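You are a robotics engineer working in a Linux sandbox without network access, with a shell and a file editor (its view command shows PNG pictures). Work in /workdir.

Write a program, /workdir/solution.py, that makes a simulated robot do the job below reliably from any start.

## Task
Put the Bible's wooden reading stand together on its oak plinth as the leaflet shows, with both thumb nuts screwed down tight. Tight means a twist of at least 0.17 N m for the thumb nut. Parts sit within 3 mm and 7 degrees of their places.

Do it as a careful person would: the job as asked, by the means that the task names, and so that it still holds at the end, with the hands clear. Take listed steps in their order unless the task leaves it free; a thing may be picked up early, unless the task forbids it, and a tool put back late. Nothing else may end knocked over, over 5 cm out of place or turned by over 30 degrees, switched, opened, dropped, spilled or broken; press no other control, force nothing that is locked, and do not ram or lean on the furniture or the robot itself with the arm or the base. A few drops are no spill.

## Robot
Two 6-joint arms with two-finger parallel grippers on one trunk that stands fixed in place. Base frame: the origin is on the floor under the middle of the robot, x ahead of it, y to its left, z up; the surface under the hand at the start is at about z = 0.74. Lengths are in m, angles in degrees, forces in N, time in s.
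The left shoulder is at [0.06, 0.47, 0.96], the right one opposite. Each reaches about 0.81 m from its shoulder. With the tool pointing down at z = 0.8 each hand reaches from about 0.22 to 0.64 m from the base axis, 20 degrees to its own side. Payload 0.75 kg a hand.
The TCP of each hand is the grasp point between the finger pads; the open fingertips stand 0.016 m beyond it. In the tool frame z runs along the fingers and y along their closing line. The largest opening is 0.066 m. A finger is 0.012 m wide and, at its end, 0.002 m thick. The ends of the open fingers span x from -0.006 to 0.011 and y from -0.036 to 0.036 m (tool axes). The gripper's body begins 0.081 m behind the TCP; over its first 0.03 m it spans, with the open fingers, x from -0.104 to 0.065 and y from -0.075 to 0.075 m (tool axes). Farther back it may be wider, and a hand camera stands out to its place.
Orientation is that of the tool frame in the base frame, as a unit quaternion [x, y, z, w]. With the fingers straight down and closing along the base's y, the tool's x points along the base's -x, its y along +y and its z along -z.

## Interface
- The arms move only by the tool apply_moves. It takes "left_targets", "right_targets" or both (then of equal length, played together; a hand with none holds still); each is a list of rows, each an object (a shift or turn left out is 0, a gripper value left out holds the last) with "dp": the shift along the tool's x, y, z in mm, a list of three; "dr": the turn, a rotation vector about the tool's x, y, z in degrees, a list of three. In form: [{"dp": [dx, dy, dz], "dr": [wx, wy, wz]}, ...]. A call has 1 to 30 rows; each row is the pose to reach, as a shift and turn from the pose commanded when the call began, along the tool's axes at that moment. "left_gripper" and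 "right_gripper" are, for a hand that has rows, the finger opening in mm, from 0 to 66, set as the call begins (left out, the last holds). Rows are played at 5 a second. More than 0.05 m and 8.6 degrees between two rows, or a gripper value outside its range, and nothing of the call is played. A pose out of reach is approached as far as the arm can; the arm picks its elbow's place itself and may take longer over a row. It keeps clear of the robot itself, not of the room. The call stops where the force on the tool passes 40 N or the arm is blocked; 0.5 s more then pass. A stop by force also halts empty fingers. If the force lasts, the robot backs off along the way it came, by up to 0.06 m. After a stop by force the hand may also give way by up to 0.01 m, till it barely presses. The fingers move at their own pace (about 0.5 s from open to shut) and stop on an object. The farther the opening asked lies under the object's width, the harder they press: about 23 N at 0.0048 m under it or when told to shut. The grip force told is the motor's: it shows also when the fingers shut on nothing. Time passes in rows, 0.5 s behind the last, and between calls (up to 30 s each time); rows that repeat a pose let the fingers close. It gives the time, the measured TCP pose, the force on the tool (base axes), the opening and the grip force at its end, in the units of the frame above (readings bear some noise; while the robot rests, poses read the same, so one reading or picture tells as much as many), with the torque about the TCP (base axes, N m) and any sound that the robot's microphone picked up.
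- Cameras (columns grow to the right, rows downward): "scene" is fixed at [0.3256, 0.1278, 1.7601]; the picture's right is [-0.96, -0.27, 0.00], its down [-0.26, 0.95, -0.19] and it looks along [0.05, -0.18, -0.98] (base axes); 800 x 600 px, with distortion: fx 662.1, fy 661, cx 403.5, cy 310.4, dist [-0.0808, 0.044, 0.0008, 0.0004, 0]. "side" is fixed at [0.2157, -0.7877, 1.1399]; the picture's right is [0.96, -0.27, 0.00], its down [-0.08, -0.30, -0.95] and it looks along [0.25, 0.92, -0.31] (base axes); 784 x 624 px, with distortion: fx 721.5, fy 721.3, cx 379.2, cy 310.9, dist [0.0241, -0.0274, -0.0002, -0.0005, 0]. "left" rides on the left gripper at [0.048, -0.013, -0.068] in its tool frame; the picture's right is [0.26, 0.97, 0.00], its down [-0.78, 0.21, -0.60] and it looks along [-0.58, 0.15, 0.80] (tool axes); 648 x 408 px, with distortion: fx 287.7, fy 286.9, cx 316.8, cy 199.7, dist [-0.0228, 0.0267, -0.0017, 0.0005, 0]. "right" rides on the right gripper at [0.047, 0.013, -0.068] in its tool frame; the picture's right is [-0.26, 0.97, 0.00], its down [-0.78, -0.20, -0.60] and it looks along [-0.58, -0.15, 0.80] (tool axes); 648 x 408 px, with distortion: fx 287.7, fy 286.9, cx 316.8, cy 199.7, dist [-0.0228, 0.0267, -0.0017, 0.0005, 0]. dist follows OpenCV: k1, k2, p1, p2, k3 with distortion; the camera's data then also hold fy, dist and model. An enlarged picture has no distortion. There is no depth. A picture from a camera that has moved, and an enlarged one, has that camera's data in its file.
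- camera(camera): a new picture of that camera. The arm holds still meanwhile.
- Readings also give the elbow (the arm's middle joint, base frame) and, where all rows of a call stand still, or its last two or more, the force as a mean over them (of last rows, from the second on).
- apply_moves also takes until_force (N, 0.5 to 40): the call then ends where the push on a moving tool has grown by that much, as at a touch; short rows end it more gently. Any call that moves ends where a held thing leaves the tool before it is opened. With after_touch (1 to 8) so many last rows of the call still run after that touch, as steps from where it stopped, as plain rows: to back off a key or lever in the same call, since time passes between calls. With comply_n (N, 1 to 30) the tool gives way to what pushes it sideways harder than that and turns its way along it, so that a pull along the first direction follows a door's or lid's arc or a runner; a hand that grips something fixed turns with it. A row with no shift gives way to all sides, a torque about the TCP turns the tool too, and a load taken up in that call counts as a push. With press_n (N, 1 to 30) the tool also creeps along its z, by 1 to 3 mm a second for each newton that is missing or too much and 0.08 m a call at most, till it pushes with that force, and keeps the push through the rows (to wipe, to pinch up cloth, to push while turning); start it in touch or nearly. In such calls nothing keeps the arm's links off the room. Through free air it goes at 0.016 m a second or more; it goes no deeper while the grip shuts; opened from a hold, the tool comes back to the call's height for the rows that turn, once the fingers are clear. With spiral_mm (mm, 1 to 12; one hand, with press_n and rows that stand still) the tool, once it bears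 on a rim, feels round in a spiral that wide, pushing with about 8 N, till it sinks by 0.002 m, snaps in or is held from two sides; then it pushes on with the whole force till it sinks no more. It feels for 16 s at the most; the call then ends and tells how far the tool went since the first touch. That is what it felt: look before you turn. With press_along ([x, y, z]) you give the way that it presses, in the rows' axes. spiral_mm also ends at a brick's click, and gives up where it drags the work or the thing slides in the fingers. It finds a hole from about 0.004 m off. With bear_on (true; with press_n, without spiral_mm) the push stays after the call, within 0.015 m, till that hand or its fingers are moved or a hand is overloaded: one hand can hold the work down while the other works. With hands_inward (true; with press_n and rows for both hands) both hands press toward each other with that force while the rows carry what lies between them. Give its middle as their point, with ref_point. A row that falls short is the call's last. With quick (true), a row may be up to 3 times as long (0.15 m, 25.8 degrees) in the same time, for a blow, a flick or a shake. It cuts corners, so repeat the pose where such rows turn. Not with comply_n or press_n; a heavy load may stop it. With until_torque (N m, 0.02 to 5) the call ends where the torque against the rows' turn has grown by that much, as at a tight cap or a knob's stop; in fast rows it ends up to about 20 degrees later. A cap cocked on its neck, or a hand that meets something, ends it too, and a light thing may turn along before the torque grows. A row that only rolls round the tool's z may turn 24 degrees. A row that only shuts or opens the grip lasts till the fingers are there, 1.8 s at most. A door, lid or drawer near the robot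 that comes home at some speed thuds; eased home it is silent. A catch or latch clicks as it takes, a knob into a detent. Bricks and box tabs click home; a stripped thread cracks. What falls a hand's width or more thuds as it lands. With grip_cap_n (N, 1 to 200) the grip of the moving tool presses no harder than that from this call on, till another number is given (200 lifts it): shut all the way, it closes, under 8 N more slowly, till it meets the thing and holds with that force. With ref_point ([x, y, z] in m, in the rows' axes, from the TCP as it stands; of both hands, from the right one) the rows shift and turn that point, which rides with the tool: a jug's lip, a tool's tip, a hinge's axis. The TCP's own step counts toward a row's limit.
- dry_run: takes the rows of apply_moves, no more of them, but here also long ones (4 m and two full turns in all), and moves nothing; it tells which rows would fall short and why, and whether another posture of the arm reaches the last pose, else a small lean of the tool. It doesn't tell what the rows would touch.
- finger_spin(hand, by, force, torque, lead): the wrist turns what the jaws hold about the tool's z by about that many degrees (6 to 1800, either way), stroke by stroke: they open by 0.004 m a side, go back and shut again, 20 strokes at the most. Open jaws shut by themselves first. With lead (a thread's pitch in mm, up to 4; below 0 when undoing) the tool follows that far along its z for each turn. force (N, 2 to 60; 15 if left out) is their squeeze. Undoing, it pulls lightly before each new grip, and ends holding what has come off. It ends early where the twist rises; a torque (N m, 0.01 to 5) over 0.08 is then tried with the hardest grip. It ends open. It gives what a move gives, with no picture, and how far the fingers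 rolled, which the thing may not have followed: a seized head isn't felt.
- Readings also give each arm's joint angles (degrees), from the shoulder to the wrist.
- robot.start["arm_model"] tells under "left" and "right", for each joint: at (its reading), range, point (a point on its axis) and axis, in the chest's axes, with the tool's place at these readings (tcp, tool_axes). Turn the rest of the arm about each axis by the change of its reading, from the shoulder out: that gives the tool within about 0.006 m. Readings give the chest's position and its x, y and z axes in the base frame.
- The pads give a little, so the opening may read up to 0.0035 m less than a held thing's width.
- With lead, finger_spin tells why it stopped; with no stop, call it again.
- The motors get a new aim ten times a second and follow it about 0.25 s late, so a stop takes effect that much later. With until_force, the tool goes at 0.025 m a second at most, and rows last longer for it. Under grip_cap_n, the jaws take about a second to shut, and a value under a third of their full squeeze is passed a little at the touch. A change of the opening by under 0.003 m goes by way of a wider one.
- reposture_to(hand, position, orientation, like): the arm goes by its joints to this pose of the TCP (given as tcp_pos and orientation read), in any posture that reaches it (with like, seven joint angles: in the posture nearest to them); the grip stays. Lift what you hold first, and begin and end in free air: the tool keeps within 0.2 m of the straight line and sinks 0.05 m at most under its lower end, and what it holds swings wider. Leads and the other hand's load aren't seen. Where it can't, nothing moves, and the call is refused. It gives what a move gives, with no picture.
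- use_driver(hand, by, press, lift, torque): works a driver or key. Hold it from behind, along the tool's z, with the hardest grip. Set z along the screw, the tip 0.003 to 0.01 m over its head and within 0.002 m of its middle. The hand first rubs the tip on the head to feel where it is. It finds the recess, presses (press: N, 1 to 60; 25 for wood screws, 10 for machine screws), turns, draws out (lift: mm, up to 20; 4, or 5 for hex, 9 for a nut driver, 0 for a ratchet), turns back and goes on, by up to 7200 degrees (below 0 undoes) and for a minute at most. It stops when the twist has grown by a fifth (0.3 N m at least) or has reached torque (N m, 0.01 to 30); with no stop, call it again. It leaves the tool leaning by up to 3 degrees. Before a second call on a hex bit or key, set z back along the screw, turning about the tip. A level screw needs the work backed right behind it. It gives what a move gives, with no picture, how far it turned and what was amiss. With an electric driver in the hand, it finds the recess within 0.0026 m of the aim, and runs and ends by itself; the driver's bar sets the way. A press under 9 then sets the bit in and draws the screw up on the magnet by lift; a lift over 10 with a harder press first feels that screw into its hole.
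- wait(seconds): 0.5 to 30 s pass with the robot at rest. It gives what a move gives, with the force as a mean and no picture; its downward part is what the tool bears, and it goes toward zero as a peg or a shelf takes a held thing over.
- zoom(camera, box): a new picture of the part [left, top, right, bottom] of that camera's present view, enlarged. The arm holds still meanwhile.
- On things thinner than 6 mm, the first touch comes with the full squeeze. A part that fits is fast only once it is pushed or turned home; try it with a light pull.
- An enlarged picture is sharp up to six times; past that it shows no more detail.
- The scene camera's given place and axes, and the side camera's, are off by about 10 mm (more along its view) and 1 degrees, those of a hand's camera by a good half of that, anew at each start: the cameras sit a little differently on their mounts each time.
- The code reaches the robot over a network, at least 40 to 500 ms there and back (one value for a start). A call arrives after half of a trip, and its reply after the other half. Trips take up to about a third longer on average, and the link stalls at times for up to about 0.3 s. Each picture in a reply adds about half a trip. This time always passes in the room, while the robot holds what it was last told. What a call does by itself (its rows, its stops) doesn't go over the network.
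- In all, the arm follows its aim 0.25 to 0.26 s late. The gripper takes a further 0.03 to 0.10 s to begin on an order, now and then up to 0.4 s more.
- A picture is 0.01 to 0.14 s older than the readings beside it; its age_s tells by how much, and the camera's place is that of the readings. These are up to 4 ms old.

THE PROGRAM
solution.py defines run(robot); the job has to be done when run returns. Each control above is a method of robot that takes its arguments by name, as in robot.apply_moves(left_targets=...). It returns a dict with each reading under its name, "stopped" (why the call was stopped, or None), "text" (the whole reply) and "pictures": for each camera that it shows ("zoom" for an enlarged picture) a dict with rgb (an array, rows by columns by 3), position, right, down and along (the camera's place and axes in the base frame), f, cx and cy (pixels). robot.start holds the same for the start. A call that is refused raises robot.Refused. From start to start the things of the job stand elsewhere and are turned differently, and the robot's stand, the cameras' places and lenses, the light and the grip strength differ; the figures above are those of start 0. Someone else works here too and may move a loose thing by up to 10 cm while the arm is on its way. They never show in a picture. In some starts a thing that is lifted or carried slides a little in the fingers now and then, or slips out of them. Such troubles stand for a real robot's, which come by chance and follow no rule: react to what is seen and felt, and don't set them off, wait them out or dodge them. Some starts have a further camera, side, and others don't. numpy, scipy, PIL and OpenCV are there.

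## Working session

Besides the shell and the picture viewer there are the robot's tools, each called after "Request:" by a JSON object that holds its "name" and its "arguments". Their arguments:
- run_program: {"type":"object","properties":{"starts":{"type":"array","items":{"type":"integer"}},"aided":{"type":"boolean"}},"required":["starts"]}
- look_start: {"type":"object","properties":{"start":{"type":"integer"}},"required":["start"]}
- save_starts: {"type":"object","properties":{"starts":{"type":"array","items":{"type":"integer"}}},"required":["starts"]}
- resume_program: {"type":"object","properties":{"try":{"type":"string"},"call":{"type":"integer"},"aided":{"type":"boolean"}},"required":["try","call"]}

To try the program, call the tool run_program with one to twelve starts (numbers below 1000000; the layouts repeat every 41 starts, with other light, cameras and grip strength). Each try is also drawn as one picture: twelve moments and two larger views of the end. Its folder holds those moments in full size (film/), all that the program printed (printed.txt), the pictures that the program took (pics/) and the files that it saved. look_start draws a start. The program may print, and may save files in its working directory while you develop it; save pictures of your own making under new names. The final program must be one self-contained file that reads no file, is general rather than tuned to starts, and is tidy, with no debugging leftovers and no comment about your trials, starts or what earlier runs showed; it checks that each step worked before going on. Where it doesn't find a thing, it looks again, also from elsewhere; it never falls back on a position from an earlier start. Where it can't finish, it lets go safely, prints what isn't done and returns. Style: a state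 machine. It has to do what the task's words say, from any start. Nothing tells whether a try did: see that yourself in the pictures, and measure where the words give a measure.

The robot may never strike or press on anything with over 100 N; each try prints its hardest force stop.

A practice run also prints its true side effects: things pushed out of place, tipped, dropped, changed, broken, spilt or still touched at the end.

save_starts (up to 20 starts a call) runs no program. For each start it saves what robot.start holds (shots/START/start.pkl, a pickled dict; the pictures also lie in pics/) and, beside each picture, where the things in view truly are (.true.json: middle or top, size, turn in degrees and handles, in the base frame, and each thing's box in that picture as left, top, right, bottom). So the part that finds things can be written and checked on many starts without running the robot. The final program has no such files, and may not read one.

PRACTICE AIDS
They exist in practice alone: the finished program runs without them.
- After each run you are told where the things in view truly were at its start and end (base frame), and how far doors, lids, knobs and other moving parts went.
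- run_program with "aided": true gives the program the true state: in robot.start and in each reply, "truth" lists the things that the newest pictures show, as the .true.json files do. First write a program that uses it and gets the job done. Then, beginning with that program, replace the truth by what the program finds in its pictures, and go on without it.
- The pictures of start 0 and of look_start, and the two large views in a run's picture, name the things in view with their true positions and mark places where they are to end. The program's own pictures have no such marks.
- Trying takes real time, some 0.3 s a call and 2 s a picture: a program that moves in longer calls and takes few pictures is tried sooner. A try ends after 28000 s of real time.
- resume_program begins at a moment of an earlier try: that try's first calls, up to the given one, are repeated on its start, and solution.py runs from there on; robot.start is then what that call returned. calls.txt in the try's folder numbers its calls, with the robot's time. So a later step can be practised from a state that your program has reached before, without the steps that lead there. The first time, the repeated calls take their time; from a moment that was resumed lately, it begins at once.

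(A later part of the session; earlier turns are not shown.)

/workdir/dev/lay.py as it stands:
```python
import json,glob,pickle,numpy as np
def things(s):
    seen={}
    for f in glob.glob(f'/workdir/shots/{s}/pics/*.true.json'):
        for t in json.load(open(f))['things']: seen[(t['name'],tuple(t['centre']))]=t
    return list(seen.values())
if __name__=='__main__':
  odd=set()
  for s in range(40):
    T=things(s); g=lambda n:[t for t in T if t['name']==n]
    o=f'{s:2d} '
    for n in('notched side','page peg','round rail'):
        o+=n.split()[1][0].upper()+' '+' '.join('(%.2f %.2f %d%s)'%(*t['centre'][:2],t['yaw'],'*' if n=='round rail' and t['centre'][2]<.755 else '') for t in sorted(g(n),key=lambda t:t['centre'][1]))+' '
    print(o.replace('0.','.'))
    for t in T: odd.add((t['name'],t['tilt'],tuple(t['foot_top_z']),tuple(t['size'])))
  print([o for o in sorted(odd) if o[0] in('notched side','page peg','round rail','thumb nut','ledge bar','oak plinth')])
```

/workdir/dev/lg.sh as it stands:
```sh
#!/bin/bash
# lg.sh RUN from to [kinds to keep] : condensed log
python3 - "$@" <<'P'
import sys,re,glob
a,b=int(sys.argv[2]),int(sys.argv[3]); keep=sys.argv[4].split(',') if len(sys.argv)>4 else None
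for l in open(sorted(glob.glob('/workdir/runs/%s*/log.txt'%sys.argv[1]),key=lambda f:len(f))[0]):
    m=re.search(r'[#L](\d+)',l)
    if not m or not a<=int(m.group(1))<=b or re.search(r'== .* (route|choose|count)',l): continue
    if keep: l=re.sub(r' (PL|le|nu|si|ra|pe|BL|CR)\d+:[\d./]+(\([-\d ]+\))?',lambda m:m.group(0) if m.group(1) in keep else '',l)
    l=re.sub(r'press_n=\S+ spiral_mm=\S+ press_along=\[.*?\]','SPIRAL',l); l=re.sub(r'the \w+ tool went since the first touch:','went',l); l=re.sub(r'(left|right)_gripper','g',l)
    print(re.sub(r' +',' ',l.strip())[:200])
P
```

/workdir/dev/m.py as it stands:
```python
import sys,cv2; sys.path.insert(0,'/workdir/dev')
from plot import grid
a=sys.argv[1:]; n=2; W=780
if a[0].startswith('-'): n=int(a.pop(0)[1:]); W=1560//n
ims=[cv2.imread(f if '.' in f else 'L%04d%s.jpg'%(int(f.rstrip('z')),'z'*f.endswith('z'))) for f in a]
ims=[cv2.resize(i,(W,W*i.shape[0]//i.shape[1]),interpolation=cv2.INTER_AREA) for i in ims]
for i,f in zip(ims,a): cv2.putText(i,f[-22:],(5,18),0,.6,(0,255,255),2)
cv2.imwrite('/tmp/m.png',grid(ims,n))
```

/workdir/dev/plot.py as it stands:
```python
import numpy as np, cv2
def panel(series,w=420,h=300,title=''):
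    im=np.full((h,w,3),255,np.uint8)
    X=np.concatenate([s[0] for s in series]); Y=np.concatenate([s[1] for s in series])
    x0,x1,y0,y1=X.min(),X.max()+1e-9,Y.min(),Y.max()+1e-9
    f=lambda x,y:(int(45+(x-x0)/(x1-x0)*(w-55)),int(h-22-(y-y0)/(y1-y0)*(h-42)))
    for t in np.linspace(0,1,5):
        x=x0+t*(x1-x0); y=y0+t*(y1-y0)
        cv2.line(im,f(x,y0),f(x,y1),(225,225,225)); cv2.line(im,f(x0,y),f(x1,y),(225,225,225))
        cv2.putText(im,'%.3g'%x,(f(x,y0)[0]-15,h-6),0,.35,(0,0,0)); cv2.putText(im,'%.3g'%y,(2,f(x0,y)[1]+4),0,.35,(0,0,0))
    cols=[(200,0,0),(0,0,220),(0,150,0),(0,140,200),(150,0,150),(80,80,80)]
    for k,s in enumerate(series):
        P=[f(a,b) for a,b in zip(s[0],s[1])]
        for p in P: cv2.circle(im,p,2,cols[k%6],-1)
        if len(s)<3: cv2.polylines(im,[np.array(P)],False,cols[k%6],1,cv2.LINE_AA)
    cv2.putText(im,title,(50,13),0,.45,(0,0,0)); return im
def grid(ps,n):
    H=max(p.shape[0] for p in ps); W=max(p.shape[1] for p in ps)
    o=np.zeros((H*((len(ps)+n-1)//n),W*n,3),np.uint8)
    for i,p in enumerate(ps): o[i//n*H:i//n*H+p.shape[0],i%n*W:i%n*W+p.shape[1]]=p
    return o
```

```bash
cd /workdir/dev; ./lg.sh 042_start62 0 100 | grep -v "^#" | cut -c1-200; cd ../runs/042_start62*; head -c 1500 printed.txt; python3 ../../dev/m.py -2 133 143 232 234
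```

```text
== #0 0s/0s wake
== #2 5s/3s survey
L28 l ok 5.0s CR245:0.62/0.9 ra242:0.86/0.9(15 -6 -0) ra243:0.94/0.7(14 -4 0)
L29 l ok 3.9s CR234:0.65/0.9 ra243:0.86/0.9(15 -6 -0) ra243:0.94/0.7(14 -4 0)
L31 l ok 1.4s ra18:0.90/0.6(15 -4 0)
L32 l ok 1.0s ra18:0.92/0.6(15 -3 0)
L39 r ok 4.1s PL405:0.85/1.0(17 -6 0) CR318:0.86/0.9(15 -6 0) ra221:0.91/0.8(15 -6 -0) le311:0.85/0.8(16 -6 -0) nu60:0.87/1.0(16 -6 0) nu63:0.81/1.0(16 -7 0) ra32:1.00/0.7(14 -6 0)
L40 r ok 2.4s PL404:0.85/1.0(17 -6 0) CR319:0.86/0.9(15 -6 0) ra220:0.92/0.8(15 -6 -0) le311:0.86/0.8(16 -6 -0) nu60:0.88/1.0(16 -6 0) nu63:0.72/1.0(16 -7 0) ra32:1.00/0.6(14 -6 0)
L42 r ok 2.1s PL269:0.85/0.9(17 -7 0) le217:0.89/0.7(16 -7 -0) nu64:0.91/1.0(16 -6 0) nu57:0.90/1.0(16 -7 0) ra14:0.94/0.3(15 -6 0)
L43 r ok 1.8s PL269:0.85/0.9(17 -7 0) le217:0.88/0.8(16 -7 -0) nu64:0.91/1.0(16 -7 0) nu57:0.90/1.0(16 -7 0) ra16:0.76/0.3(15 -6 0)
L45 r ok 2.2s PL473:0.81/1.0(18 -6 0) CR80:0.81/0.7(15 -6 0) ra68:0.93/0.6(16 -5 -0) le243:0.90/0.8(16 -6 0) nu65:0.88/1.0(16 -6 0) nu65:0.93/1.0(15 -6 1) ra221:0.82/0.7(15 -6 0)
L46 r ok 2.3s PL474:0.82/1.0(18 -6 0) CR85:0.80/0.9(15 -6 1) ra70:0.92/0.7(15 -5 -0) le242:0.90/0.8(16 -6 0) nu65:0.88/1.0(16 -6 0) nu65:0.90/1.0(15 -6 1) ra221:0.85/0.7(15 -6 0)
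L49 l ok 1.4s CR159:0.86/1.0(15 -6 1) ra123:0.84/0.9(15 -6 -0) ra124:0.94/0.7(15 -6 0) ra155:0.93/0.7(14 -4 -0)
L50 l ok 1.8s CR163:0.86/0.9(16 -6 1) ra123:0.83/0.8(15 -6 -0) ra127:0.94/0.7(15 -5 0) ra155:0.93/0.7(15 -4 -0)
== #50 84s/172s make_way
== #50 84s/174s approach le r[-3 0 13 t0 c0.0]
L53 r ok 3.0s PL130:0.82/1.0(17 -5 0) CR219:0.83/0.8(14 -5 1) ra43:0.81/0.8(14 -5 -0) le192:0.91/0.8(16 -6 0) nu62:0.83/1.0(15 -6 0) BL100:0.84/0.8(16 -3 -0) si33:0.79/1.0(16 -3 0)
== #53 100s/184s pick le
L55 r ok 2.6s PL96:0.77/1.0(18 -5 0) CR74:0.81/0.7(14 -5 1) ra37:0.69/0.7(14 -5 -0) le181:0.89/0.9(16 -7 0) nu70:0.81/1.0(15 -7 0) BL49:0.80/0.6(16 -2 -0) si8:0.83/1.0(16 -3 -0)
L63 r ok 2.5s PL81:0.69/1.0(17 -5 0) CR78:0.74/0.7(14 -5 1) ra19:0.63/0.9(14 -5 0) le148:0.77/0.8(15 -6 1) nu69:0.82/1.0(15 -6 0) BL44:0.88/0.7(15 -3 -0) si14:0.80/1.0(15 -4 0) HOLD p[ 0.3 0.2 20.3] r
== #63 113s/197s lay_down le
L66 r ok 1.0s le151:0.75/0.9(16 -6 -1) HOLD p[ 0.3 0.3 20.6] r[ -0.06 -179.81 1.59]
L75 r ok 1.3s PL15:0.84/0.0(17 -5 0) le184:0.89/0.9(16 -6 0)
== #75 131s/211s make_way le
== #75 131s/211s approach nu r[-3 0 12 t0 c0.0]
L77 r ok 2.1s PL207:0.85/1.0(19 -5 0) le9:0.99/0.2(16 -6 0) nu61:0.88/1.0(15 -6 0) nu72:0.78/0.7(15 -7 1)
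L78 r ok 2.0s PL216:0.82/1.0(19 -5 0) le10:0.97/0.2(16 -6 0) nu61:0.89/1.0(15 -6 0) nu72:0.55/0.6(15 -7 1)
== #78 135s/222s pick nu
L80 r ok 1.4s PL82:0.72/1.0(20 -6 0) nu65:0.88/1.0(15 -6 0) nu36:0.69/1.0(15 -7 1)
L86 r ok 1.2s PL37:0.73/1.0(22 -7 0) nu38:0.78/1.0(14 -5 1) nu40:0.71/0.5(15 -7 1) HOLD p[-0.7 0.2 21.4] r[ 0.09 -178.5 -0.02]
== #86 148s/230s lay_down nu
L89 r ok 1.9s PL75:0.80/1.0(23 -6 0) ra26:0.82/0.7(14 -5 0) nu38:0.79/1.0(14 -6 1) ra50:0.84/0.6(13 -6 0) HOLD p[-0.8 0.3 21.6] r[ 0.15 -178.18 -0.24]
L98 r ok 1.3s PL181:0.85/1.0(19 -5 0) CR28:1.00/0.7(14 -4 1) ra12:0.62/0.6(14 -5 0) nu60:0.85/1.0(15 -6 1) ra50:0.90/0.6(14 -6 0)
== #98 162s/242s make_way nu
== #98 162s/242s slide
L100 r ok 1.1s PL160:0.79/1.0(18 -5 0) le37:0.88/0.4(17 -7 0)
#227 insert: Trouble: the ledge bar does not go into its place
#300 insert: Trouble: the ledge bar has slid in the fingers
#336 insert: Trouble: the right camera does not show the plinth where it should be
#464 insert: Trouble: the ledge bar does not go into its place
The thumb nut is tight at 0.39 N m.
The thumb nut is tight at 0.32 N m.
#695 hand_over: Trouble: the left camera does not show the notched side where it should be
#711 hand_over: Trouble: the left camera does not show the notched side where it should be
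#727 hand_over: Trouble: the left camera does not show the notched side where it should be
#895 insert: Trouble: the round rail has slid in the fingers
The reading stand is together.
```

View /tmp/m.png

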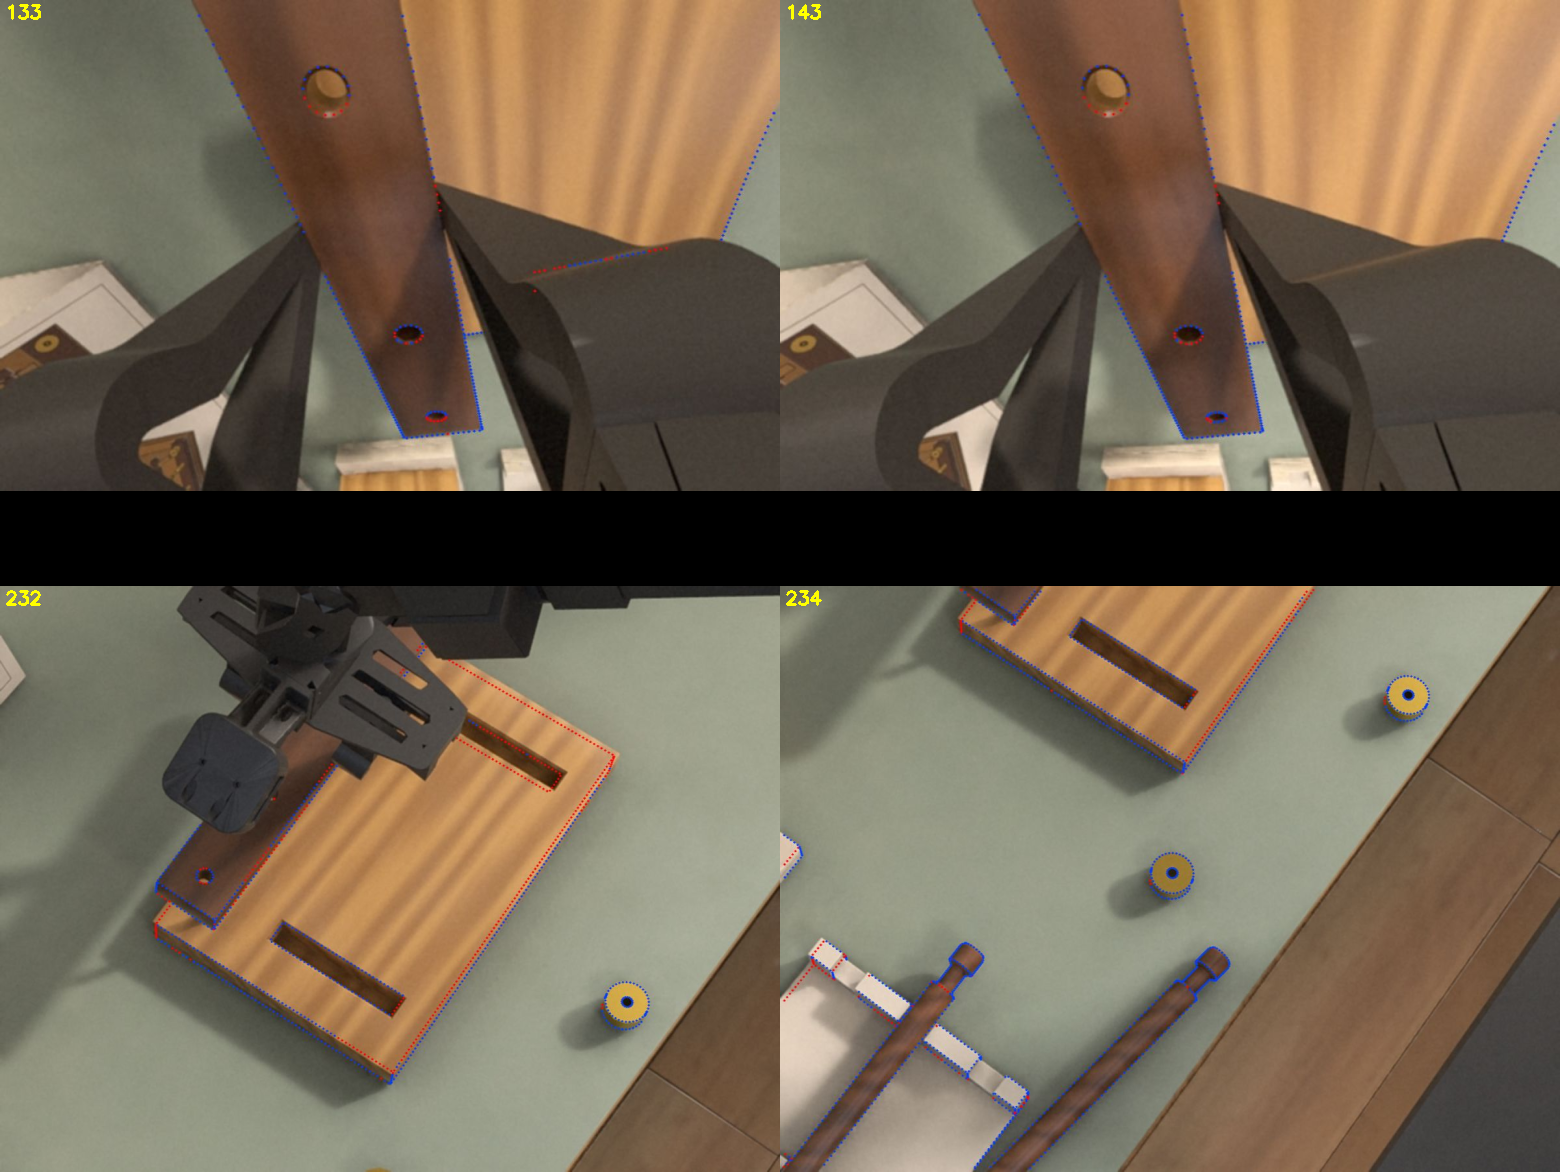

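```bash
cd /workdir/runs/042_start62*; head -30 calls.txt | cut -c1-150; find pics -name "*.png" | sort | head -30; cat /workdir/dev/t10.py | head -40
```

```text
1 1.8 s apply_moves
2 4.9 s apply_moves
3 5.2 s camera
4 6.5 s zoom
5 8.4 s zoom
6 9.8 s zoom
7 11.1 s zoom
8 12.0 s zoom
9 13.4 s zoom
10 14.3 s zoom
11 17.0 s zoom
12 19.9 s zoom
13 20.7 s zoom
14 23.6 s zoom
15 26.2 s zoom
16 27.0 s zoom
17 27.8 s zoom
18 28.7 s zoom
19 29.5 s zoom
20 31.0 s zoom
21 31.9 s zoom
22 32.8 s zoom
23 36.8 s apply_moves
24 38.2 s apply_moves
25 38.4 s camera
26 40.0 s apply_moves
27 40.3 s camera
28 40.7 s camera
29 41.6 s camera
30 47.6 s apply_moves
pics/000_left.png
pics/000_right.png
pics/000_scene.png
pics/000_side.png
pics/003_scene.png
pics/004_zoom.png
pics/005_zoom.png
pics/006_zoom.png
pics/007_zoom.png
pics/009_zoom.png
pics/010_zoom.png
pics/011_zoom.png
pics/012_zoom.png
pics/014_zoom.png
pics/015_zoom.png
pics/016_zoom.png
pics/018_zoom.png
pics/019_zoom.png
pics/020_zoom.png
pics/021_zoom.png
pics/023_zoom.png
pics/024_zoom.png
pics/025_zoom.png
pics/026_zoom.png
pics/030_left.png
pics/032_left.png
pics/033_left.png
pics/034_left.png
pics/037_left.png
pics/038_left.png
from lib import *
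from lay import things
from aid import SH
import json
print({t['name']:t['size'] for s in range(6) for t in things(s) if t['name'] not in SH})
def bodies(s): return [Body(SH[t['name']],tpose(t,t['name']!='round rail')) for t in things(s) if t['name'] in SH]
D=[]
for s in range(40):
  st=pickle.load(open(f'/workdir/shots/{s}/start.pkl','rb'))
  class Rb: start=st
  arms=[Arm(Rb,n) for n in('left','right')]
  hide=[]
  for a in arms:
    e,wr,T=a.links(a.joints); sh=Shape(BLACK)
    for p,q in((a.shoulder,e),(e,wr)): sh.turned(p/MM,unit(q-p),[(-50,60),(length(q-p)/MM+50,60)])
    hide+=[Body(sh,np.eye(4),measured=False),Body(PALM,T,measured=False,margin=.02),Body(finger_shape(.066),T,measured=False,margin=.01)]
  for cam in('scene','left','right'):
    p=st['pictures'][cam]; sl=Slack(p['position'],10,1 if cam=='scene' else 3); v=View(p,None,[sl]); B=bodies(s)
    H=hide if cam=='scene' else [Body(finger_shape(.066),camera_pose(p)@inverse(nominal_mount(1 if cam=='left' else -1)),[sl],measured=False,margin=.012)]
    try: fit([(v,B+H)],30 if cam=='scene' else 50)
    except Exception as ex: continue
    seen=sum(b.seen for b in B); sup=sum(b.seen*b.support for b in B)/(seen+1e-9)
    if sup<.55 or seen<150: continue
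    t,sh=rays(v,2); eye=v.pose[:3,3]; r,m,n=cast(eye,t,B+H); m=m.reshape(sh).astype(np.uint8)
    g=eye+(t-eye)*((TABLE-eye[2])/np.minimum(t[:,2]-eye[2],-1e-3))[:,None]
    pl=[b for b in B if b.shape is PLINTH][0].guess[:3,3]
    region=((g[:,0]>.31)&(g[:,0]<pl[0]-.03)&(g[:,1]<.25)&(g[:,1]>-.6)).reshape(sh)
    T=tones(v.rgb[::2,::2]); k=np.ones((3,3),np.uint8)
    masks={c:cv2.erode((m==c).astype(np.uint8),k)>0 for c in range(5)}; masks[0]&=region
    if masks[0].sum()<500: continue
    ref=np.median(T[masks[0]],0)
    if cam=='scene':
        tt=cast(eye,t,[Body(PALM,h.guess,margin=-.008) for h in hide if h.shape is PALM])[1].reshape(sh); masks[5]=tt==BLACK
    else:
        masks[5]=cast(eye,t,[Body(H[0].shape,H[0].pose,margin=-.005)])[1].reshape(sh)==BLACK
    D.append((s,cam,ref,{c:T[masks[c]][np.random.permutation(masks[c].sum())[:300]] for c in range(6)}))
    if cam=='scene': print(s,'%.2f'%sup,ref.round(2),(sl.scale@sl.value/np.r_[[MM]*3,[DEG]*3]).round(1))
pickle.dump(D,open('/tmp/col.pkl','wb')); print(len(D))
```

```bash
cd /workdir/runs/042_start62*; python3 - <<'P'
import cv2,glob,numpy as np
fs=sorted(glob.glob('pics/0[012]*_zoom.png'))[:20]
ims=[cv2.resize(cv2.imread(f),(266,200)) for f in fs]
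for im,f in zip(ims,fs): cv2.putText(im,f[5:8],(3,18),0,.6,(0,255,255),2)
while len(ims)%3: ims.append(ims[0]*0)
g=np.vstack([np.hstack(ims[i:i+3]) for i in range(0,len(ims),3)])
s=cv2.imread('pics/003_scene.png'); s=np.vstack([s,np.zeros((g.shape[0]-600,800,3),np.uint8)])
cv2.imwrite('/tmp/m.png',np.hstack([s,g]))
P
cat pics/003_scene.json | head -c 700; grep -l "take_stock\|survey" /workdir/dev/*.py
```

```text
{"position": [0.2282, 0.184, 1.9151], "right": [-0.7985, -0.6021, 0.0], "down": [-0.5673, 0.7524, -0.3349], "along": [0.2016, -0.2674, -0.9423], "f": 758.5, "cx": 403.5, "cy": 310.4, "fy": 757.3, "dist": [-0.0808, 0.044, 0.0008, 0.0004, 0], "model": "radial", "age_s": 0.094}/workdir/dev/aid.py
/workdir/dev/fallback_033.py
/workdir/dev/rep.py
/workdir/dev/t12.py
/workdir/dev/t18.py
```

View /tmp/m.png

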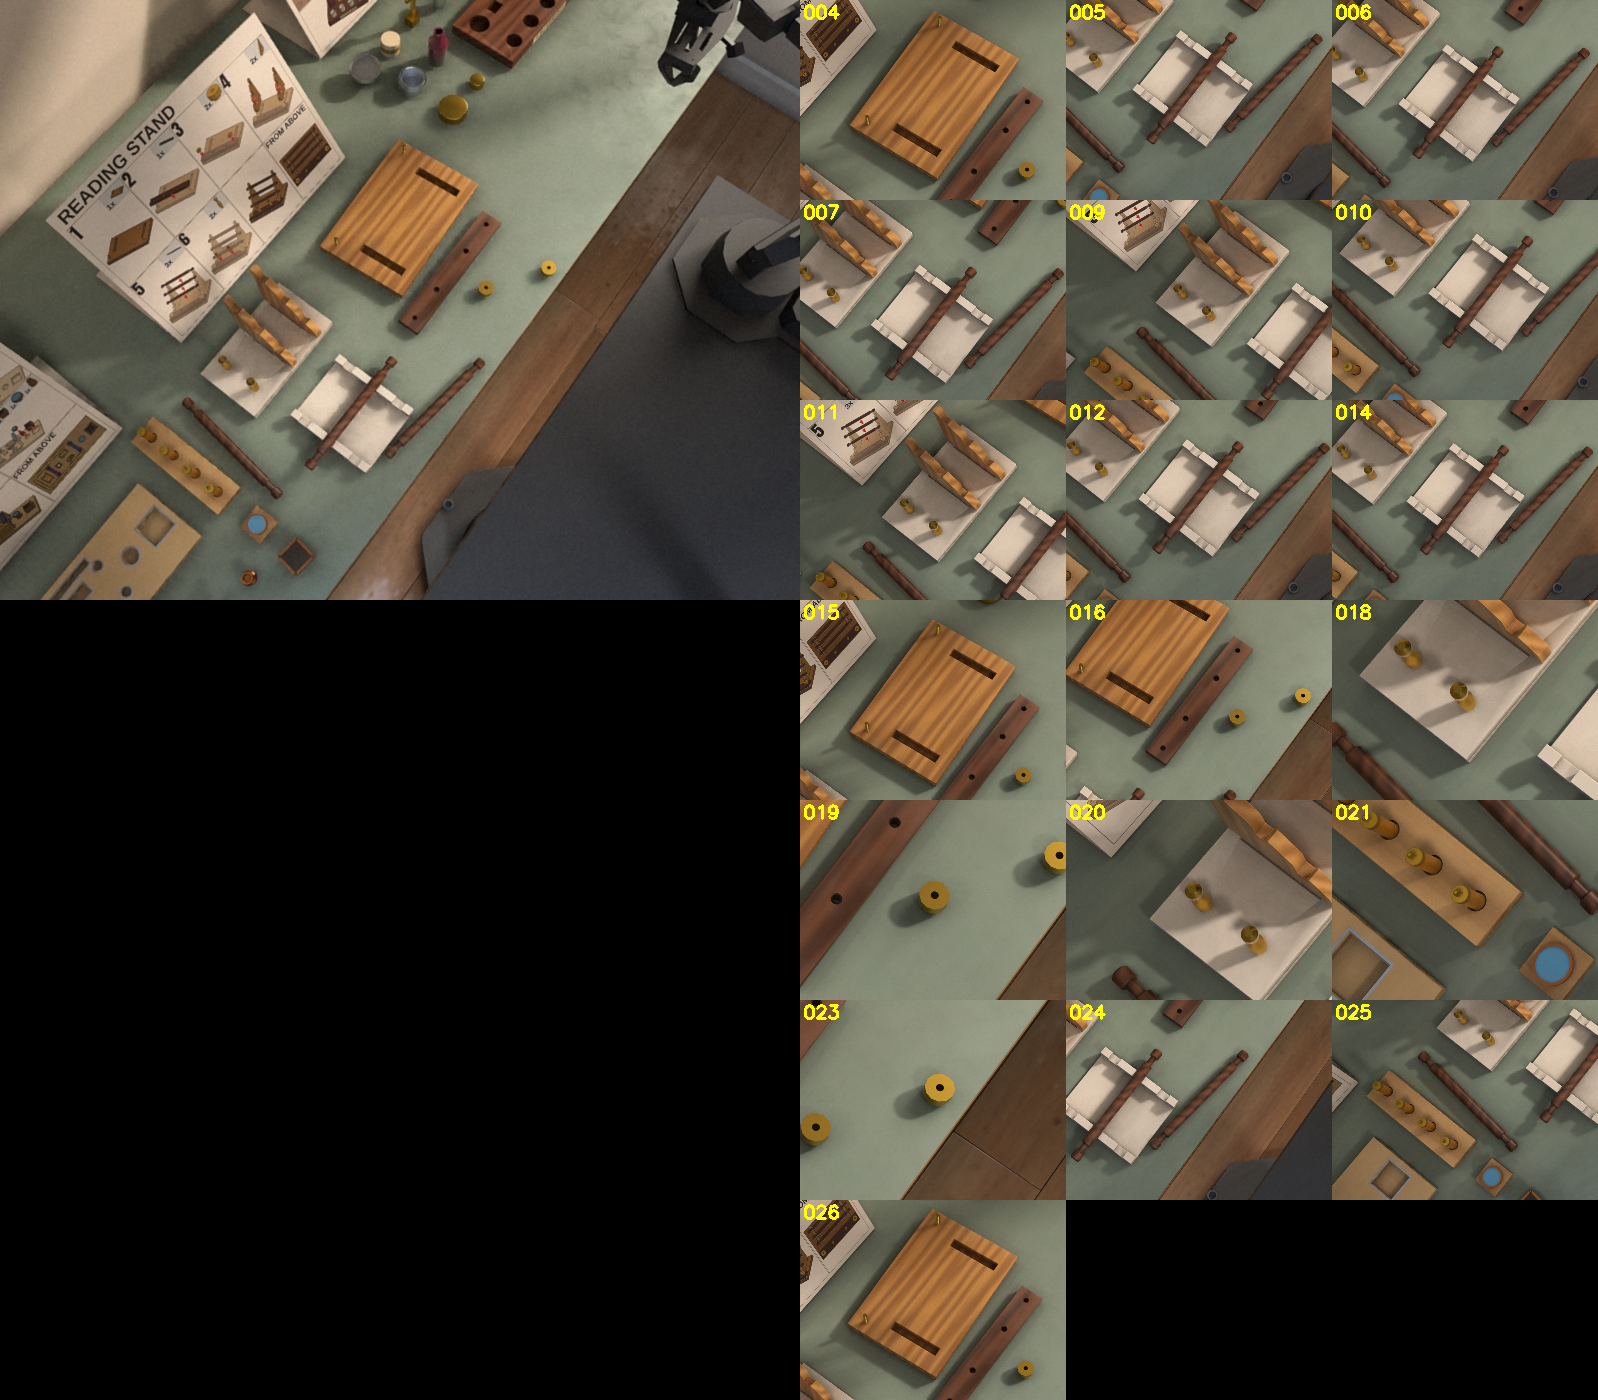

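```bash
cd /workdir/dev; cat rep.py; cat t12.py; cat ../src/d_fit.py
```

```text
from aid import *
class Replay:
    """scene pictures of a run; zooms are resampled from the run's own zooms"""
    Refused=KeyError
    def __init__(s,run,k=0):
        s.dir=glob.glob('/workdir/runs/%s*'%run)[0]; S=int(s.dir.split('start')[-1])
        s.start=pickle.load(open(f'/workdir/shots/{S%41 if S%41<40 else 0}/start.pkl','rb')); s.n=0; s.truth=None
        fs=sorted(glob.glob(s.dir+'/pics/*.png')); sc=[f for f in fs if 'scene' in f][1+k]
        s.scene=loadpng(sc); s.zs=[]
        for f in fs[fs.index(sc)+1:]:
            if 'zoom' not in f: break
            s.zs.append(loadpng(f))
    def camera(s,camera): return {'pictures':{'scene':s.scene}}
    def zoom(s,camera,box):
        v=View(s.scene); c=np.array([(box[0]+box[2])/2,(box[1]+box[3])/2]); f=v.focal[0]*800/(box[2]-box[0])
        K=np.array([[v.focal[0],0,v.centre[0]],[0,v.focal[1],v.centre[1]],[0,0,1]])
        n=cv2.undistortPoints(c.reshape(1,1,2),K,v.distortion).ravel()
        p=dict(s.scene,f=f,fy=f,cx=400-n[0]*f,cy=300-n[1]*f,dist=np.zeros(5),rgb=np.zeros((600,800,3),np.uint8))
        t,sh=rays(View(p),1); t=t.reshape(*sh,3); out=p['rgb']
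        for z in [s.scene]+sorted(s.zs,key=lambda z:-abs(np.log(z['f']/f))):
            zv=View(z); px=zv.project(t).astype(np.float32); m=zv.inside(px,1)
            out[m]=cv2.remap(np.ascontiguousarray(z['rgb']),px[...,0],px[...,1],cv2.INTER_LINEAR)[m]
        return {'pictures':{'zoom':p}}
if __name__=='__main__':
    r=Replay(sys.argv[1]); w=World(r); ims=[]
    for a in w.arms: a.joints=a.joints_for(a.rest)
    _fit=fit; last=[None]
    def spy(sights,*b): last[0]=sights[0]; return _fit(sights,*b)
    fit.__globals__['fit']=spy
    _rate=Finder.rate
    def rate(s,view,shape,pose,*a):
        m,p=_rate(s,view,shape,pose,*a); b=last[0][1]
        print(AB[KINDS[SHAPES.index(shape)]],'%.2f'%m,desc(p),['%d:%.2f'%(x.seen,x.support) for x in b if x.measured],'col %.2f'%view.colour_match(b[0],b[1:]))
        if AB[KINDS[SHAPES.index(shape)]] in sys.argv[2:]: ims.append(overlay(*last[0],S=1))
        return m,p
    Finder.rate=rate
    Finder(w,w.scene_view()).take_stock()
    print([AB[t.kind] for t in w.things])
    if ims: cv2.imwrite('/tmp/m.png',grid(ims[:6],2))
from lib import *
from lay import things
import time
class Rb:
    def __init__(s,st): s.start=st
    def camera(s,camera): return {'pictures':s.start['pictures']}
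NM={'plinth':'oak plinth'}
ims=[]
for s in map(int,sys.argv[1:]):
    t0=time.time(); st=pickle.load(open(f'/workdir/shots/{s}/start.pkl','rb')); w=World(Rb(st)); w.close_view=lambda p,h:None
    v=w.scene_view(); Finder(w,v).take_stock(); T=things(s); o=''
    P=w.all(plinth_kind); off=P[0].pose[:2,3]-[t for t in T if t['name']=='oak plinth'][0]['centre'][:2] if P else 0
    for k in (plinth_kind,block_kind,cradle_kind,ledge_kind,nut_kind,side_kind,rail_kind,peg_kind):
        tt=[t for t in T if t['name']==NM.get(k.name,k.name)]
        for th in w.all(k):
            if not tt: continue
            t=min(tt,key=lambda t:length(th.pose[:2,3]-off-t['centre'][:2])); d=length(th.pose[:2,3]-off-t['centre'][:2])
            a=wrap(heading(th.pose[:3,0])-t['yaw']*DEG,2*np.pi if k in(plinth_kind,block_kind,side_kind) else np.pi)/DEG
            if d>.016 or (abs(a)>4 and k not in(nut_kind,peg_kind)): o+=' WRONG %s %.0f %.0f'%(k.name,d/MM,a)
        if len(w.all(k))<NEEDED.get(k,1): o+=' -%d %s'%(NEEDED.get(k,1)-len(w.all(k)),k.name.split()[-1])
    print(s,'%.1fs'%(time.time()-t0),o)
    cols=np.array([(0,160,0),(0,140,255),(30,30,150),(0,255,255),(255,255,255),(0,0,0)],np.uint8)
    im=cv2.addWeighted(cols[v.materials],.35,overlay(v,[Body(t.shape,t.pose) for t in w.things],S=1),.65,0); cv2.imwrite('/tmp/d%d.png'%s,im)


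# ----------------------------------------------- fitting shapes to pictures

class Slack:
    """What is unknown about a pose: shifts along and turns round three axes at a pivot."""

    def __init__(self, pivot, millimetres, degrees, axes=np.eye(3)):
        self.pivot, self.axes = np.array(pivot, float), axes
        self.scale = np.diag(np.r_[np.ones(3) * millimetres * MM, np.ones(3) * degrees * DEG])
        self.value, self.doubt = np.zeros(6), np.eye(6)

    def motion(self):
        step = self.scale @ self.value
        rotation = turn(self.axes @ step[3:])
        return frame(rotation, self.pivot + self.axes @ step[:3] - rotation @ self.pivot)

    def effect(self, points, gradients):
        """How the measures with these gradients at these points change with each unknown."""
        arms = points - carry(self.motion(), self.pivot)
        return np.hstack([gradients @ self.axes, np.cross(arms, gradients) @ self.axes]) @ self.scale


class Placed:
    """Something with a guessed pose, moved by its slacks from the first to the last."""

    def __init__(self, guess, slacks=()):
        self.guess, self.slacks = guess, list(slacks)

    @property
    def pose(self):
        pose = self.guess
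        for slack in self.slacks:
            pose = slack.motion() @ pose
        return pose


class Body(Placed):
    """A shape in the room. One that is not measured only hides others."""

    def __init__(self, shape, guess, slacks=(), measured=True, margin=0.0):
        super().__init__(guess, slacks)
        self.shape, self.measured, self.margin = shape, measured, margin
        self.support, self.seen = 0.0, 0.0


def camera_pose(picture):
    axes = np.array([picture["right"], picture["down"], picture["along"]], float).T
    return rigid(frame(axes, picture["position"]))


class View(Placed):
    """A picture, with the pose that its camera is thought to have."""

    def __init__(self, picture, guess=None, slacks=(), mat=None):
        super().__init__(camera_pose(picture) if guess is None else guess, slacks)
        self.mat = mat
        self.focal = np.array([picture["f"], picture.get("fy", picture["f"])], float)
        self.centre = np.array([picture["cx"], picture["cy"]], float)
        self.distortion = np.array(picture.get("dist", np.zeros(5)), float)
        self.rgb = cv2.GaussianBlur(np.asarray(picture["rgb"], np.float32), (0, 0), 0.6)
        self.size = np.array(self.rgb.shape[1::-1])

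    def pixels(self, local):
        """Pixels of points given in the camera's frame; far off for those out of its field."""
        depth = np.maximum(local[..., 2], 1e-4)
        x, y = local[..., 0] / depth, local[..., 1] / depth
        k1, k2, p1, p2, k3 = self.distortion
        r2 = np.minimum(x * x + y * y, 2.5)
        radial = 1 + r2 * (k1 + r2 * (k2 + r2 * k3))
        bent = np.stack([x * radial + 2 * p1 * x * y + p2 * (r2 + 2 * x * x),
                         y * radial + 2 * p2 * x * y + p1 * (r2 + 2 * y * y)], -1)
        return np.clip(bent * self.focal + self.centre, -1e4, 1e4)

    def project(self, points):
        return self.pixels(carry(inverse(self.pose), points))

    def inside(self, pixels, border=3):
        return np.all((pixels >= border) & (pixels <= self.size - 1 - border), axis=-1)

    def sample(self, pixels):
        pixels = pixels.astype(np.float32)
        return cv2.remap(self.rgb, pixels[..., 0], pixels[..., 1], cv2.INTER_LINEAR,
                         borderMode=cv2.BORDER_REPLICATE)

    def read(self, image, points, outside):
        """The values of an image of this view at points in the room."""
        return self.at(image, self.project(points), outside)

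    def at(self, image, pixels, outside):
        u, v = np.moveaxis(np.clip(pixels.round().astype(int), 0, self.size - 1), -1, 0)
        return np.where(self.inside(pixels, 0), image[v, u], outside)

    def covered(self, bodies, border=0):
        """Where the picture shows these bodies."""
        mask = np.zeros(self.size[::-1], np.uint8)
        for body in bodies:
            placing = inverse(self.pose) @ body.pose
            for *_, corners in body.shape.solids:
                local = carry(placing, corners)
                if local[:, 2].max() > 0.005:
                    cv2.fillConvexPoly(mask, cv2.convexHull(self.pixels(local).round().astype(np.int32)), 1)
        return grown(mask, border) > 0

    def mat_tone(self):
        """The mat's colour: the least red of the large areas on the table."""
        xs, ys = np.meshgrid(np.arange(0.3, 0.7, 0.004), np.arange(-0.6, 0.4, 0.004))
        pixels = self.project(np.stack([xs, ys, np.full_like(xs, TABLE)], -1))
        tone = tones(self.sample(pixels))[self.inside(pixels)]
        tone = tone[tone[:, 2] > np.percentile(tone[:, 2], 75) - 0.6]
        middle = np.median(tone[tone[:, 0] <= np.percentile(tone[:, 0], 20)], axis=0)
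        for _ in range(5):
            spread = np.linalg.norm((tone - middle)[:, :2], axis=1)
            middle = np.median(tone[spread <= max(0.04, np.percentile(spread, 5))], axis=0)
        return middle

    def materials(self):
        """Each pixel's material, by its hue round the grey point beside the mat's colour."""
        tone = tones(self.rgb) - self.mat
        red, yellow = tone[..., 0] - 0.12, tone[..., 1] + 0.045
        hue, strength = np.arctan2(yellow, red) / DEG, np.hypot(red, yellow)
        grey = np.where(tone[..., 2] > -0.4, WHITE, BLACK)
        return np.select([strength < 0.06, (hue > 112) | (hue < -165), strength < np.where(grey == BLACK, 0.13, 0.08),
                          hue > 67, hue > 43, hue > -20], [grey, MAT, grey, BRASS, OAK, WALNUT], grey)

    def greys(self):
        """Where the picture has no colour, as on the robot itself, with a small border."""
        return grown(cv2.medianBlur((self.materials >= WHITE).astype(np.uint8), 3), 2) > 0

    def shows(self, material):
        """Where the picture may show a material; glare leaves brass almost white."""
        return (self.materials == material) | ((material == BRASS) & (self.rgb[..., :2].min(-1) > 245))

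    def colour_match(self, body, others):
        """The share of a body's picture that has its colour."""
        eye = self.pose[:3, 3]
        points = carry(body.pose, body.shape.skin(4 * MM))[::1 + len(body.shape.skin(4 * MM)) // 400]
        points = points[cast(eye, points, others)[0] > 1]
        found = self.read(self.shows(body.shape.material), points, -1)
        return float(np.sum(found == 1) / (np.sum(found >= 0) + 1e-9))


def grown(image, radius):
    return cv2.dilate(image, cv2.getStructuringElement(cv2.MORPH_ELLIPSE, (2 * radius + 1,) * 2))


def tones(rgb):
    """Colours as (log red/green, log green/blue, log brightness)."""
    logs = np.log(rgb + 8)
    return np.stack([logs[..., 0] - logs[..., 1], logs[..., 1] - logs[..., 2],
                     np.log(rgb.mean(-1) + 8)], -1)


def cast(eye, targets, bodies, shrink=0.0):
    """For rays from eye through targets: the first hit's range (1 at the target), material, normal."""
    reach = np.full(len(targets), np.inf)
    material = np.full(len(targets), MAT)
    normal = np.zeros((len(targets), 3))
    for body in bodies:
        pose = body.pose
        origin = carry(inverse(pose), eye)
        rays = (targets - eye) @ pose[:3, :3]
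        ways = unit(rays)
        for planes, middle, radius, stuff, _ in body.shape.solids:
            offset = middle - origin
            near = np.flatnonzero(offset @ offset - (ways @ offset) ** 2 < (radius + body.margin) ** 2)
            if not len(near):
                continue
            slopes = rays[near] @ planes[:, :3].T + 1e-12
            ranges = -(planes[:, :3] @ origin + planes[:, 3] + shrink - body.margin) / slopes
            entries = np.where(slopes < 0, ranges, -np.inf)
            entry = entries.max(1)
            hit = (entry < np.where(slopes > 0, ranges, np.inf).min(1)) & (entry > 0) & (entry < reach[near])
            reach[near[hit]], material[near[hit]] = entry[hit], stuff
            normal[near[hit]] = planes[entries[hit].argmax(1), :3] @ pose[:3, :3].T
    return reach, material, normal


class Edges:
    """The model edges that a view should show, and the picture's edges near each of them."""

    CHOICES = 4

    def __init__(self, view, bodies, slacks, radius):
        self.view = view
        camera = view.pose
        eye = camera[:3, 3]
        parts = []
        for index, body in enumerate(bodies):
            if body.measured:
                pose = body.pose
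                points, tangents, pits = body.shape.edges(carry(inverse(pose), eye))
                parts.append(np.hstack([carry(pose, points), tangents @ pose[:3, :3].T,
                                        pits @ pose[:3, :3].T, np.full((len(points), 1), index)]))
        arms = [body for body in bodies if body.shape.material == BLACK and not body.measured]
        things = [body for body in bodies if body not in arms]
        table = np.vstack(parts + [np.zeros((0, 10))])
        table = table[view.inside(view.project(table[:, :3]))]
        table = table[cast(eye, table[:, :3], things, 0.25 * MM)[0] > 1]
        points, tangents, pits = table[:, :3], table[:, 3:6], table[:, 6:9]
        distance = np.linalg.norm(points - eye, axis=1)
        outward = np.cross(unit(points - eye), tangents)
        squareness = np.linalg.norm(outward, axis=1)
        outward = unit(outward)
        aside = outward * np.maximum(0.7 * MM, 1.5 * distance / view.focal[0])[:, None]
        far_a, stuff_a, normal_a = cast(eye, points - aside, things)
        far_b, stuff_b, normal_b = cast(eye, points + aside, things)
        by_arm = ((cast(eye, points - aside, arms)[0] < far_a) | (cast(eye, points + aside, arms)[0] < far_b))

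        contrast = COLOURS[stuff_b] - COLOURS[stuff_a]
        differ = stuff_a != stuff_b
        pit = np.sum(pits * outward, 1)
        is_pit = ~differ & (np.abs(pit) > 0.15) & (stuff_a != MAT)
        gap = np.abs(np.minimum(far_a, 9) - np.minimum(far_b, 9)) * distance
        crease = ~differ & (stuff_a != MAT) & ((np.sum(normal_a * normal_b, 1) < 0.75) | (gap > 15 * MM))
        contrast[is_pit] = np.outer(-np.sign(pit[is_pit]), (0, 0, 0.3))
        weight = np.select([differ, is_pit, crease], [1.0, 0.6, 0.4]) * np.clip(squareness * 1.5, 0, 1)
        own = np.array([body.shape.material for body in bodies])[table[:, 9].astype(int)]
        weight[((stuff_a == BLACK) | (stuff_b == BLACK)) != (own == BLACK)] = 0
        if arms:
            weight[by_arm & view.read(view.greys, points, True)] = 0
        weight[(own == BLACK) & ~differ] = 0
        weight[np.minimum(far_a, far_b) < 1 - 8 * MM / distance] = 0

        tops = [np.isin(stuff, (OAK, WALNUT)) & (normal[:, 2] > 0.95)
                for stuff, normal in ((stuff_a, normal_a), (stuff_b, normal_b))]
        glossy = (tops[0] | tops[1]) & (eye[2] - points[:, 2] < 0.75 * distance)

        keep = weight > 0.1
        points, tangents, outward = points[keep], tangents[keep], outward[keep]
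        self.points, self.outward, self.weight, self.contrast = points, outward, weight[keep], contrast[keep]
        self.owner, self.shiny, self.glossy = table[keep, 9].astype(int), own[keep] == BRASS, glossy[keep]
        self.by_arm = by_arm[keep]  # where the arm's rough outline leaves open whether the edge shows
        self.pixels = view.project(points)
        self.along = unit(view.project(points + 1e-4 * tangents) - self.pixels)
        self.normal = self.along[:, ::-1] * (1, -1)
        growth = np.sum((view.project(points + 1e-4 * outward) - self.pixels) * self.normal, 1) / 1e-4
        self.normal *= np.sign(growth)[:, None]
        gradients = outward * np.abs(growth)[:, None]
        self.jacobian = np.zeros((len(points), 6 * len(slacks)))
        for k, slack in enumerate(slacks):
            sign = np.array([(slack in body.slacks) - (slack in view.slacks) for body in bodies])
            self.jacobian[:, 6 * k:6 * k + 6] = slack.effect(points, gradients) * sign[self.owner, None]
        self.offsets, self.strengths = self.search(radius)

    def search(self, radius):
        if not len(self.points):
            return np.zeros((0, self.CHOICES)), np.zeros((0, self.CHOICES))
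        steps = np.arange(-radius - 3, radius + 4)
        line = self.pixels[:, None] + steps[:, None] * self.normal[:, None]
        rgb = sum(self.view.sample(line + t * self.along[:, None]) for t in (-2, -1, 0, 1, 2)) / 5
        tone = tones(rgb)
        glare = self.shiny[:, None] * np.clip((rgb[..., 0] - 235) / 18, 0, 1)
        tone[..., 1] += glare * np.maximum(0.7 - tone[..., 1], 0)
        slope = np.linalg.norm(rgb[:, 2:] - rgb[:, :-2], axis=2)
        before, here, after = slope[:, 1:-3], slope[:, 2:-2], slope[:, 3:-1]
        peak = (here >= before) & (here > after) & self.view.inside(line[:, 3:-3])
        refined = steps[3:-3] + 0.5 * (before - after) / np.minimum(before - 2 * here + after, -1e-6)
        change = (tone[:, 6:] + tone[:, 5:-1] - tone[:, :-6] - tone[:, 1:-5]) / 2
        sharp = tone[:, 4:-2, 2] - tone[:, 2:-4, 2]
        trust = np.where(np.abs(self.contrast[:, 2:]) > 0.7, (1, 1, 0.3), (1, 1, 0.08))
        template = self.contrast * trust
        match = np.einsum("nsc,nc->ns", change, template) / (np.sum(template * self.contrast, 1) + 1e-9)[:, None]
        coloured = np.abs(self.contrast[:, :2]).sum(1) > 0
        shading = np.where(self.contrast[:, 2:] == 0, np.abs(sharp), sharp * np.sign(self.contrast[:, 2:]))
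        strength = np.where(coloured[:, None], np.minimum(match * 1.6, 1) * np.minimum(here / 14, 1),
                            (shading - 0.03) / 0.14)
        washed_out = 0.7 * self.glossy[:, None] * np.clip((np.abs(sharp) - 0.03) / 0.14, 0, 1)
        strength = np.clip(strength, washed_out, 1) * peak
        if self.by_arm.any():
            strength[self.by_arm] *= ~self.view.at(self.view.greys, line[self.by_arm, 3:-3], True)
        rank = strength * (0.7 + 0.3 * here / (here.max(1, keepdims=True) + 1e-9))
        best = np.argsort(-rank * (1 - 0.3 * np.abs(steps[3:-3]) / radius), axis=1)[:, :self.CHOICES]
        return np.take_along_axis(refined * peak, best, 1), np.take_along_axis(rank, best, 1)


def settle(jacobian, weight, offsets, strengths, values, starts, widths):
    """Pulls each start to the nearest pose at which model and picture edges meet; gives the best."""
    size = len(values)
    steps = starts - values
    for width in widths:
        misses = offsets - (steps @ jacobian.T)[:, :, None]
        votes = strengths * np.exp(-0.5 * np.minimum((misses / width) ** 2, 40))
        total = votes.sum(2)
        miss = (votes * misses).sum(2) / total.clip(1e-9)
        trust = weight * total / (total + 0.2) / (2 * width ** 2)
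        information = (jacobian.T * trust[:, None]) @ jacobian + np.eye(size)
        pull = (trust * miss) @ jacobian - (values + steps)
        steps = steps + np.linalg.solve(information, pull[:, :, None])[:, :, 0]
    misses = offsets - (steps @ jacobian.T)[:, :, None]
    agreement = (strengths * np.exp(-0.5 * np.minimum((misses / max(1.5, widths[-1])) ** 2, 40))).max(2)
    best = np.argmax(agreement @ weight - 0.7 * np.sum((values + steps) ** 2, 1))
    return values + steps[best], agreement[best], information[best]


def fit(sights, radius=30):
    """Moves the slacks of (view, bodies) pairs till the shapes lie on the pictures' edges.

    Each body is left with how much of its edges was in sight (seen) and the share
    of those that the pictures bear out (support). A long thing's sides fit anywhere
    along it, so its support is never much more than that of its ends.
    """
    bodies = list(dict.fromkeys(body for _, shown in sights for body in shown))
    slacks = list(dict.fromkeys(s for placed in [view for view, _ in sights] + bodies for s in placed.slacks))
    random = np.random.default_rng(1)
    for reach in [r for r in (radius, radius // 2) if r > 8] + [8, 4]:
        found = [Edges(view, shown, slacks, reach) for view, shown in sights]
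        jacobian, weight, offsets, strengths, outward, by_arm = (
            np.concatenate([getattr(edges, name) for edges in found])
            for name in ("jacobian", "weight", "offsets", "strengths", "outward", "by_arm"))
        values = np.concatenate([slack.value for slack in slacks])
        starts = values[None]
        if reach > 8 and len(weight):
            scatter = random.normal(size=(15, len(values)))
            moved = np.sqrt(np.mean((scatter @ jacobian.T) ** 2))
            starts = np.vstack([starts, values + scatter * min(1.2, 0.45 * reach / (moved + 1e-9))])
        widths = np.geomspace(reach / 3.5, max(0.9, reach / 14), 9)
        values, agreement, information = settle(jacobian, weight, offsets, strengths, values, starts, widths)
        doubt = np.linalg.inv(information)
        for k, slack in enumerate(slacks):
            own = slice(6 * k, 6 * k + 6)
            slack.value, slack.doubt = values[own], doubt[own, own]
    owners = np.array([bodies.index(shown[k]) for edges, (_, shown) in zip(found, sights) for k in edges.owner])
    for index, body in enumerate(bodies):
        mine = ~by_arm & (owners == index)
        body.seen = float(weight[mine].sum())
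        overall = float(agreement[mine] @ weight[mine]) / (body.seen + 1e-9)
        ends = weight[mine] * (outward[mine] @ body.pose[:3, 0]) ** 2
        body.support = min(overall, 0.13 + float(agreement[mine] @ ends + 3 * overall) / (ends.sum() + 3))
```

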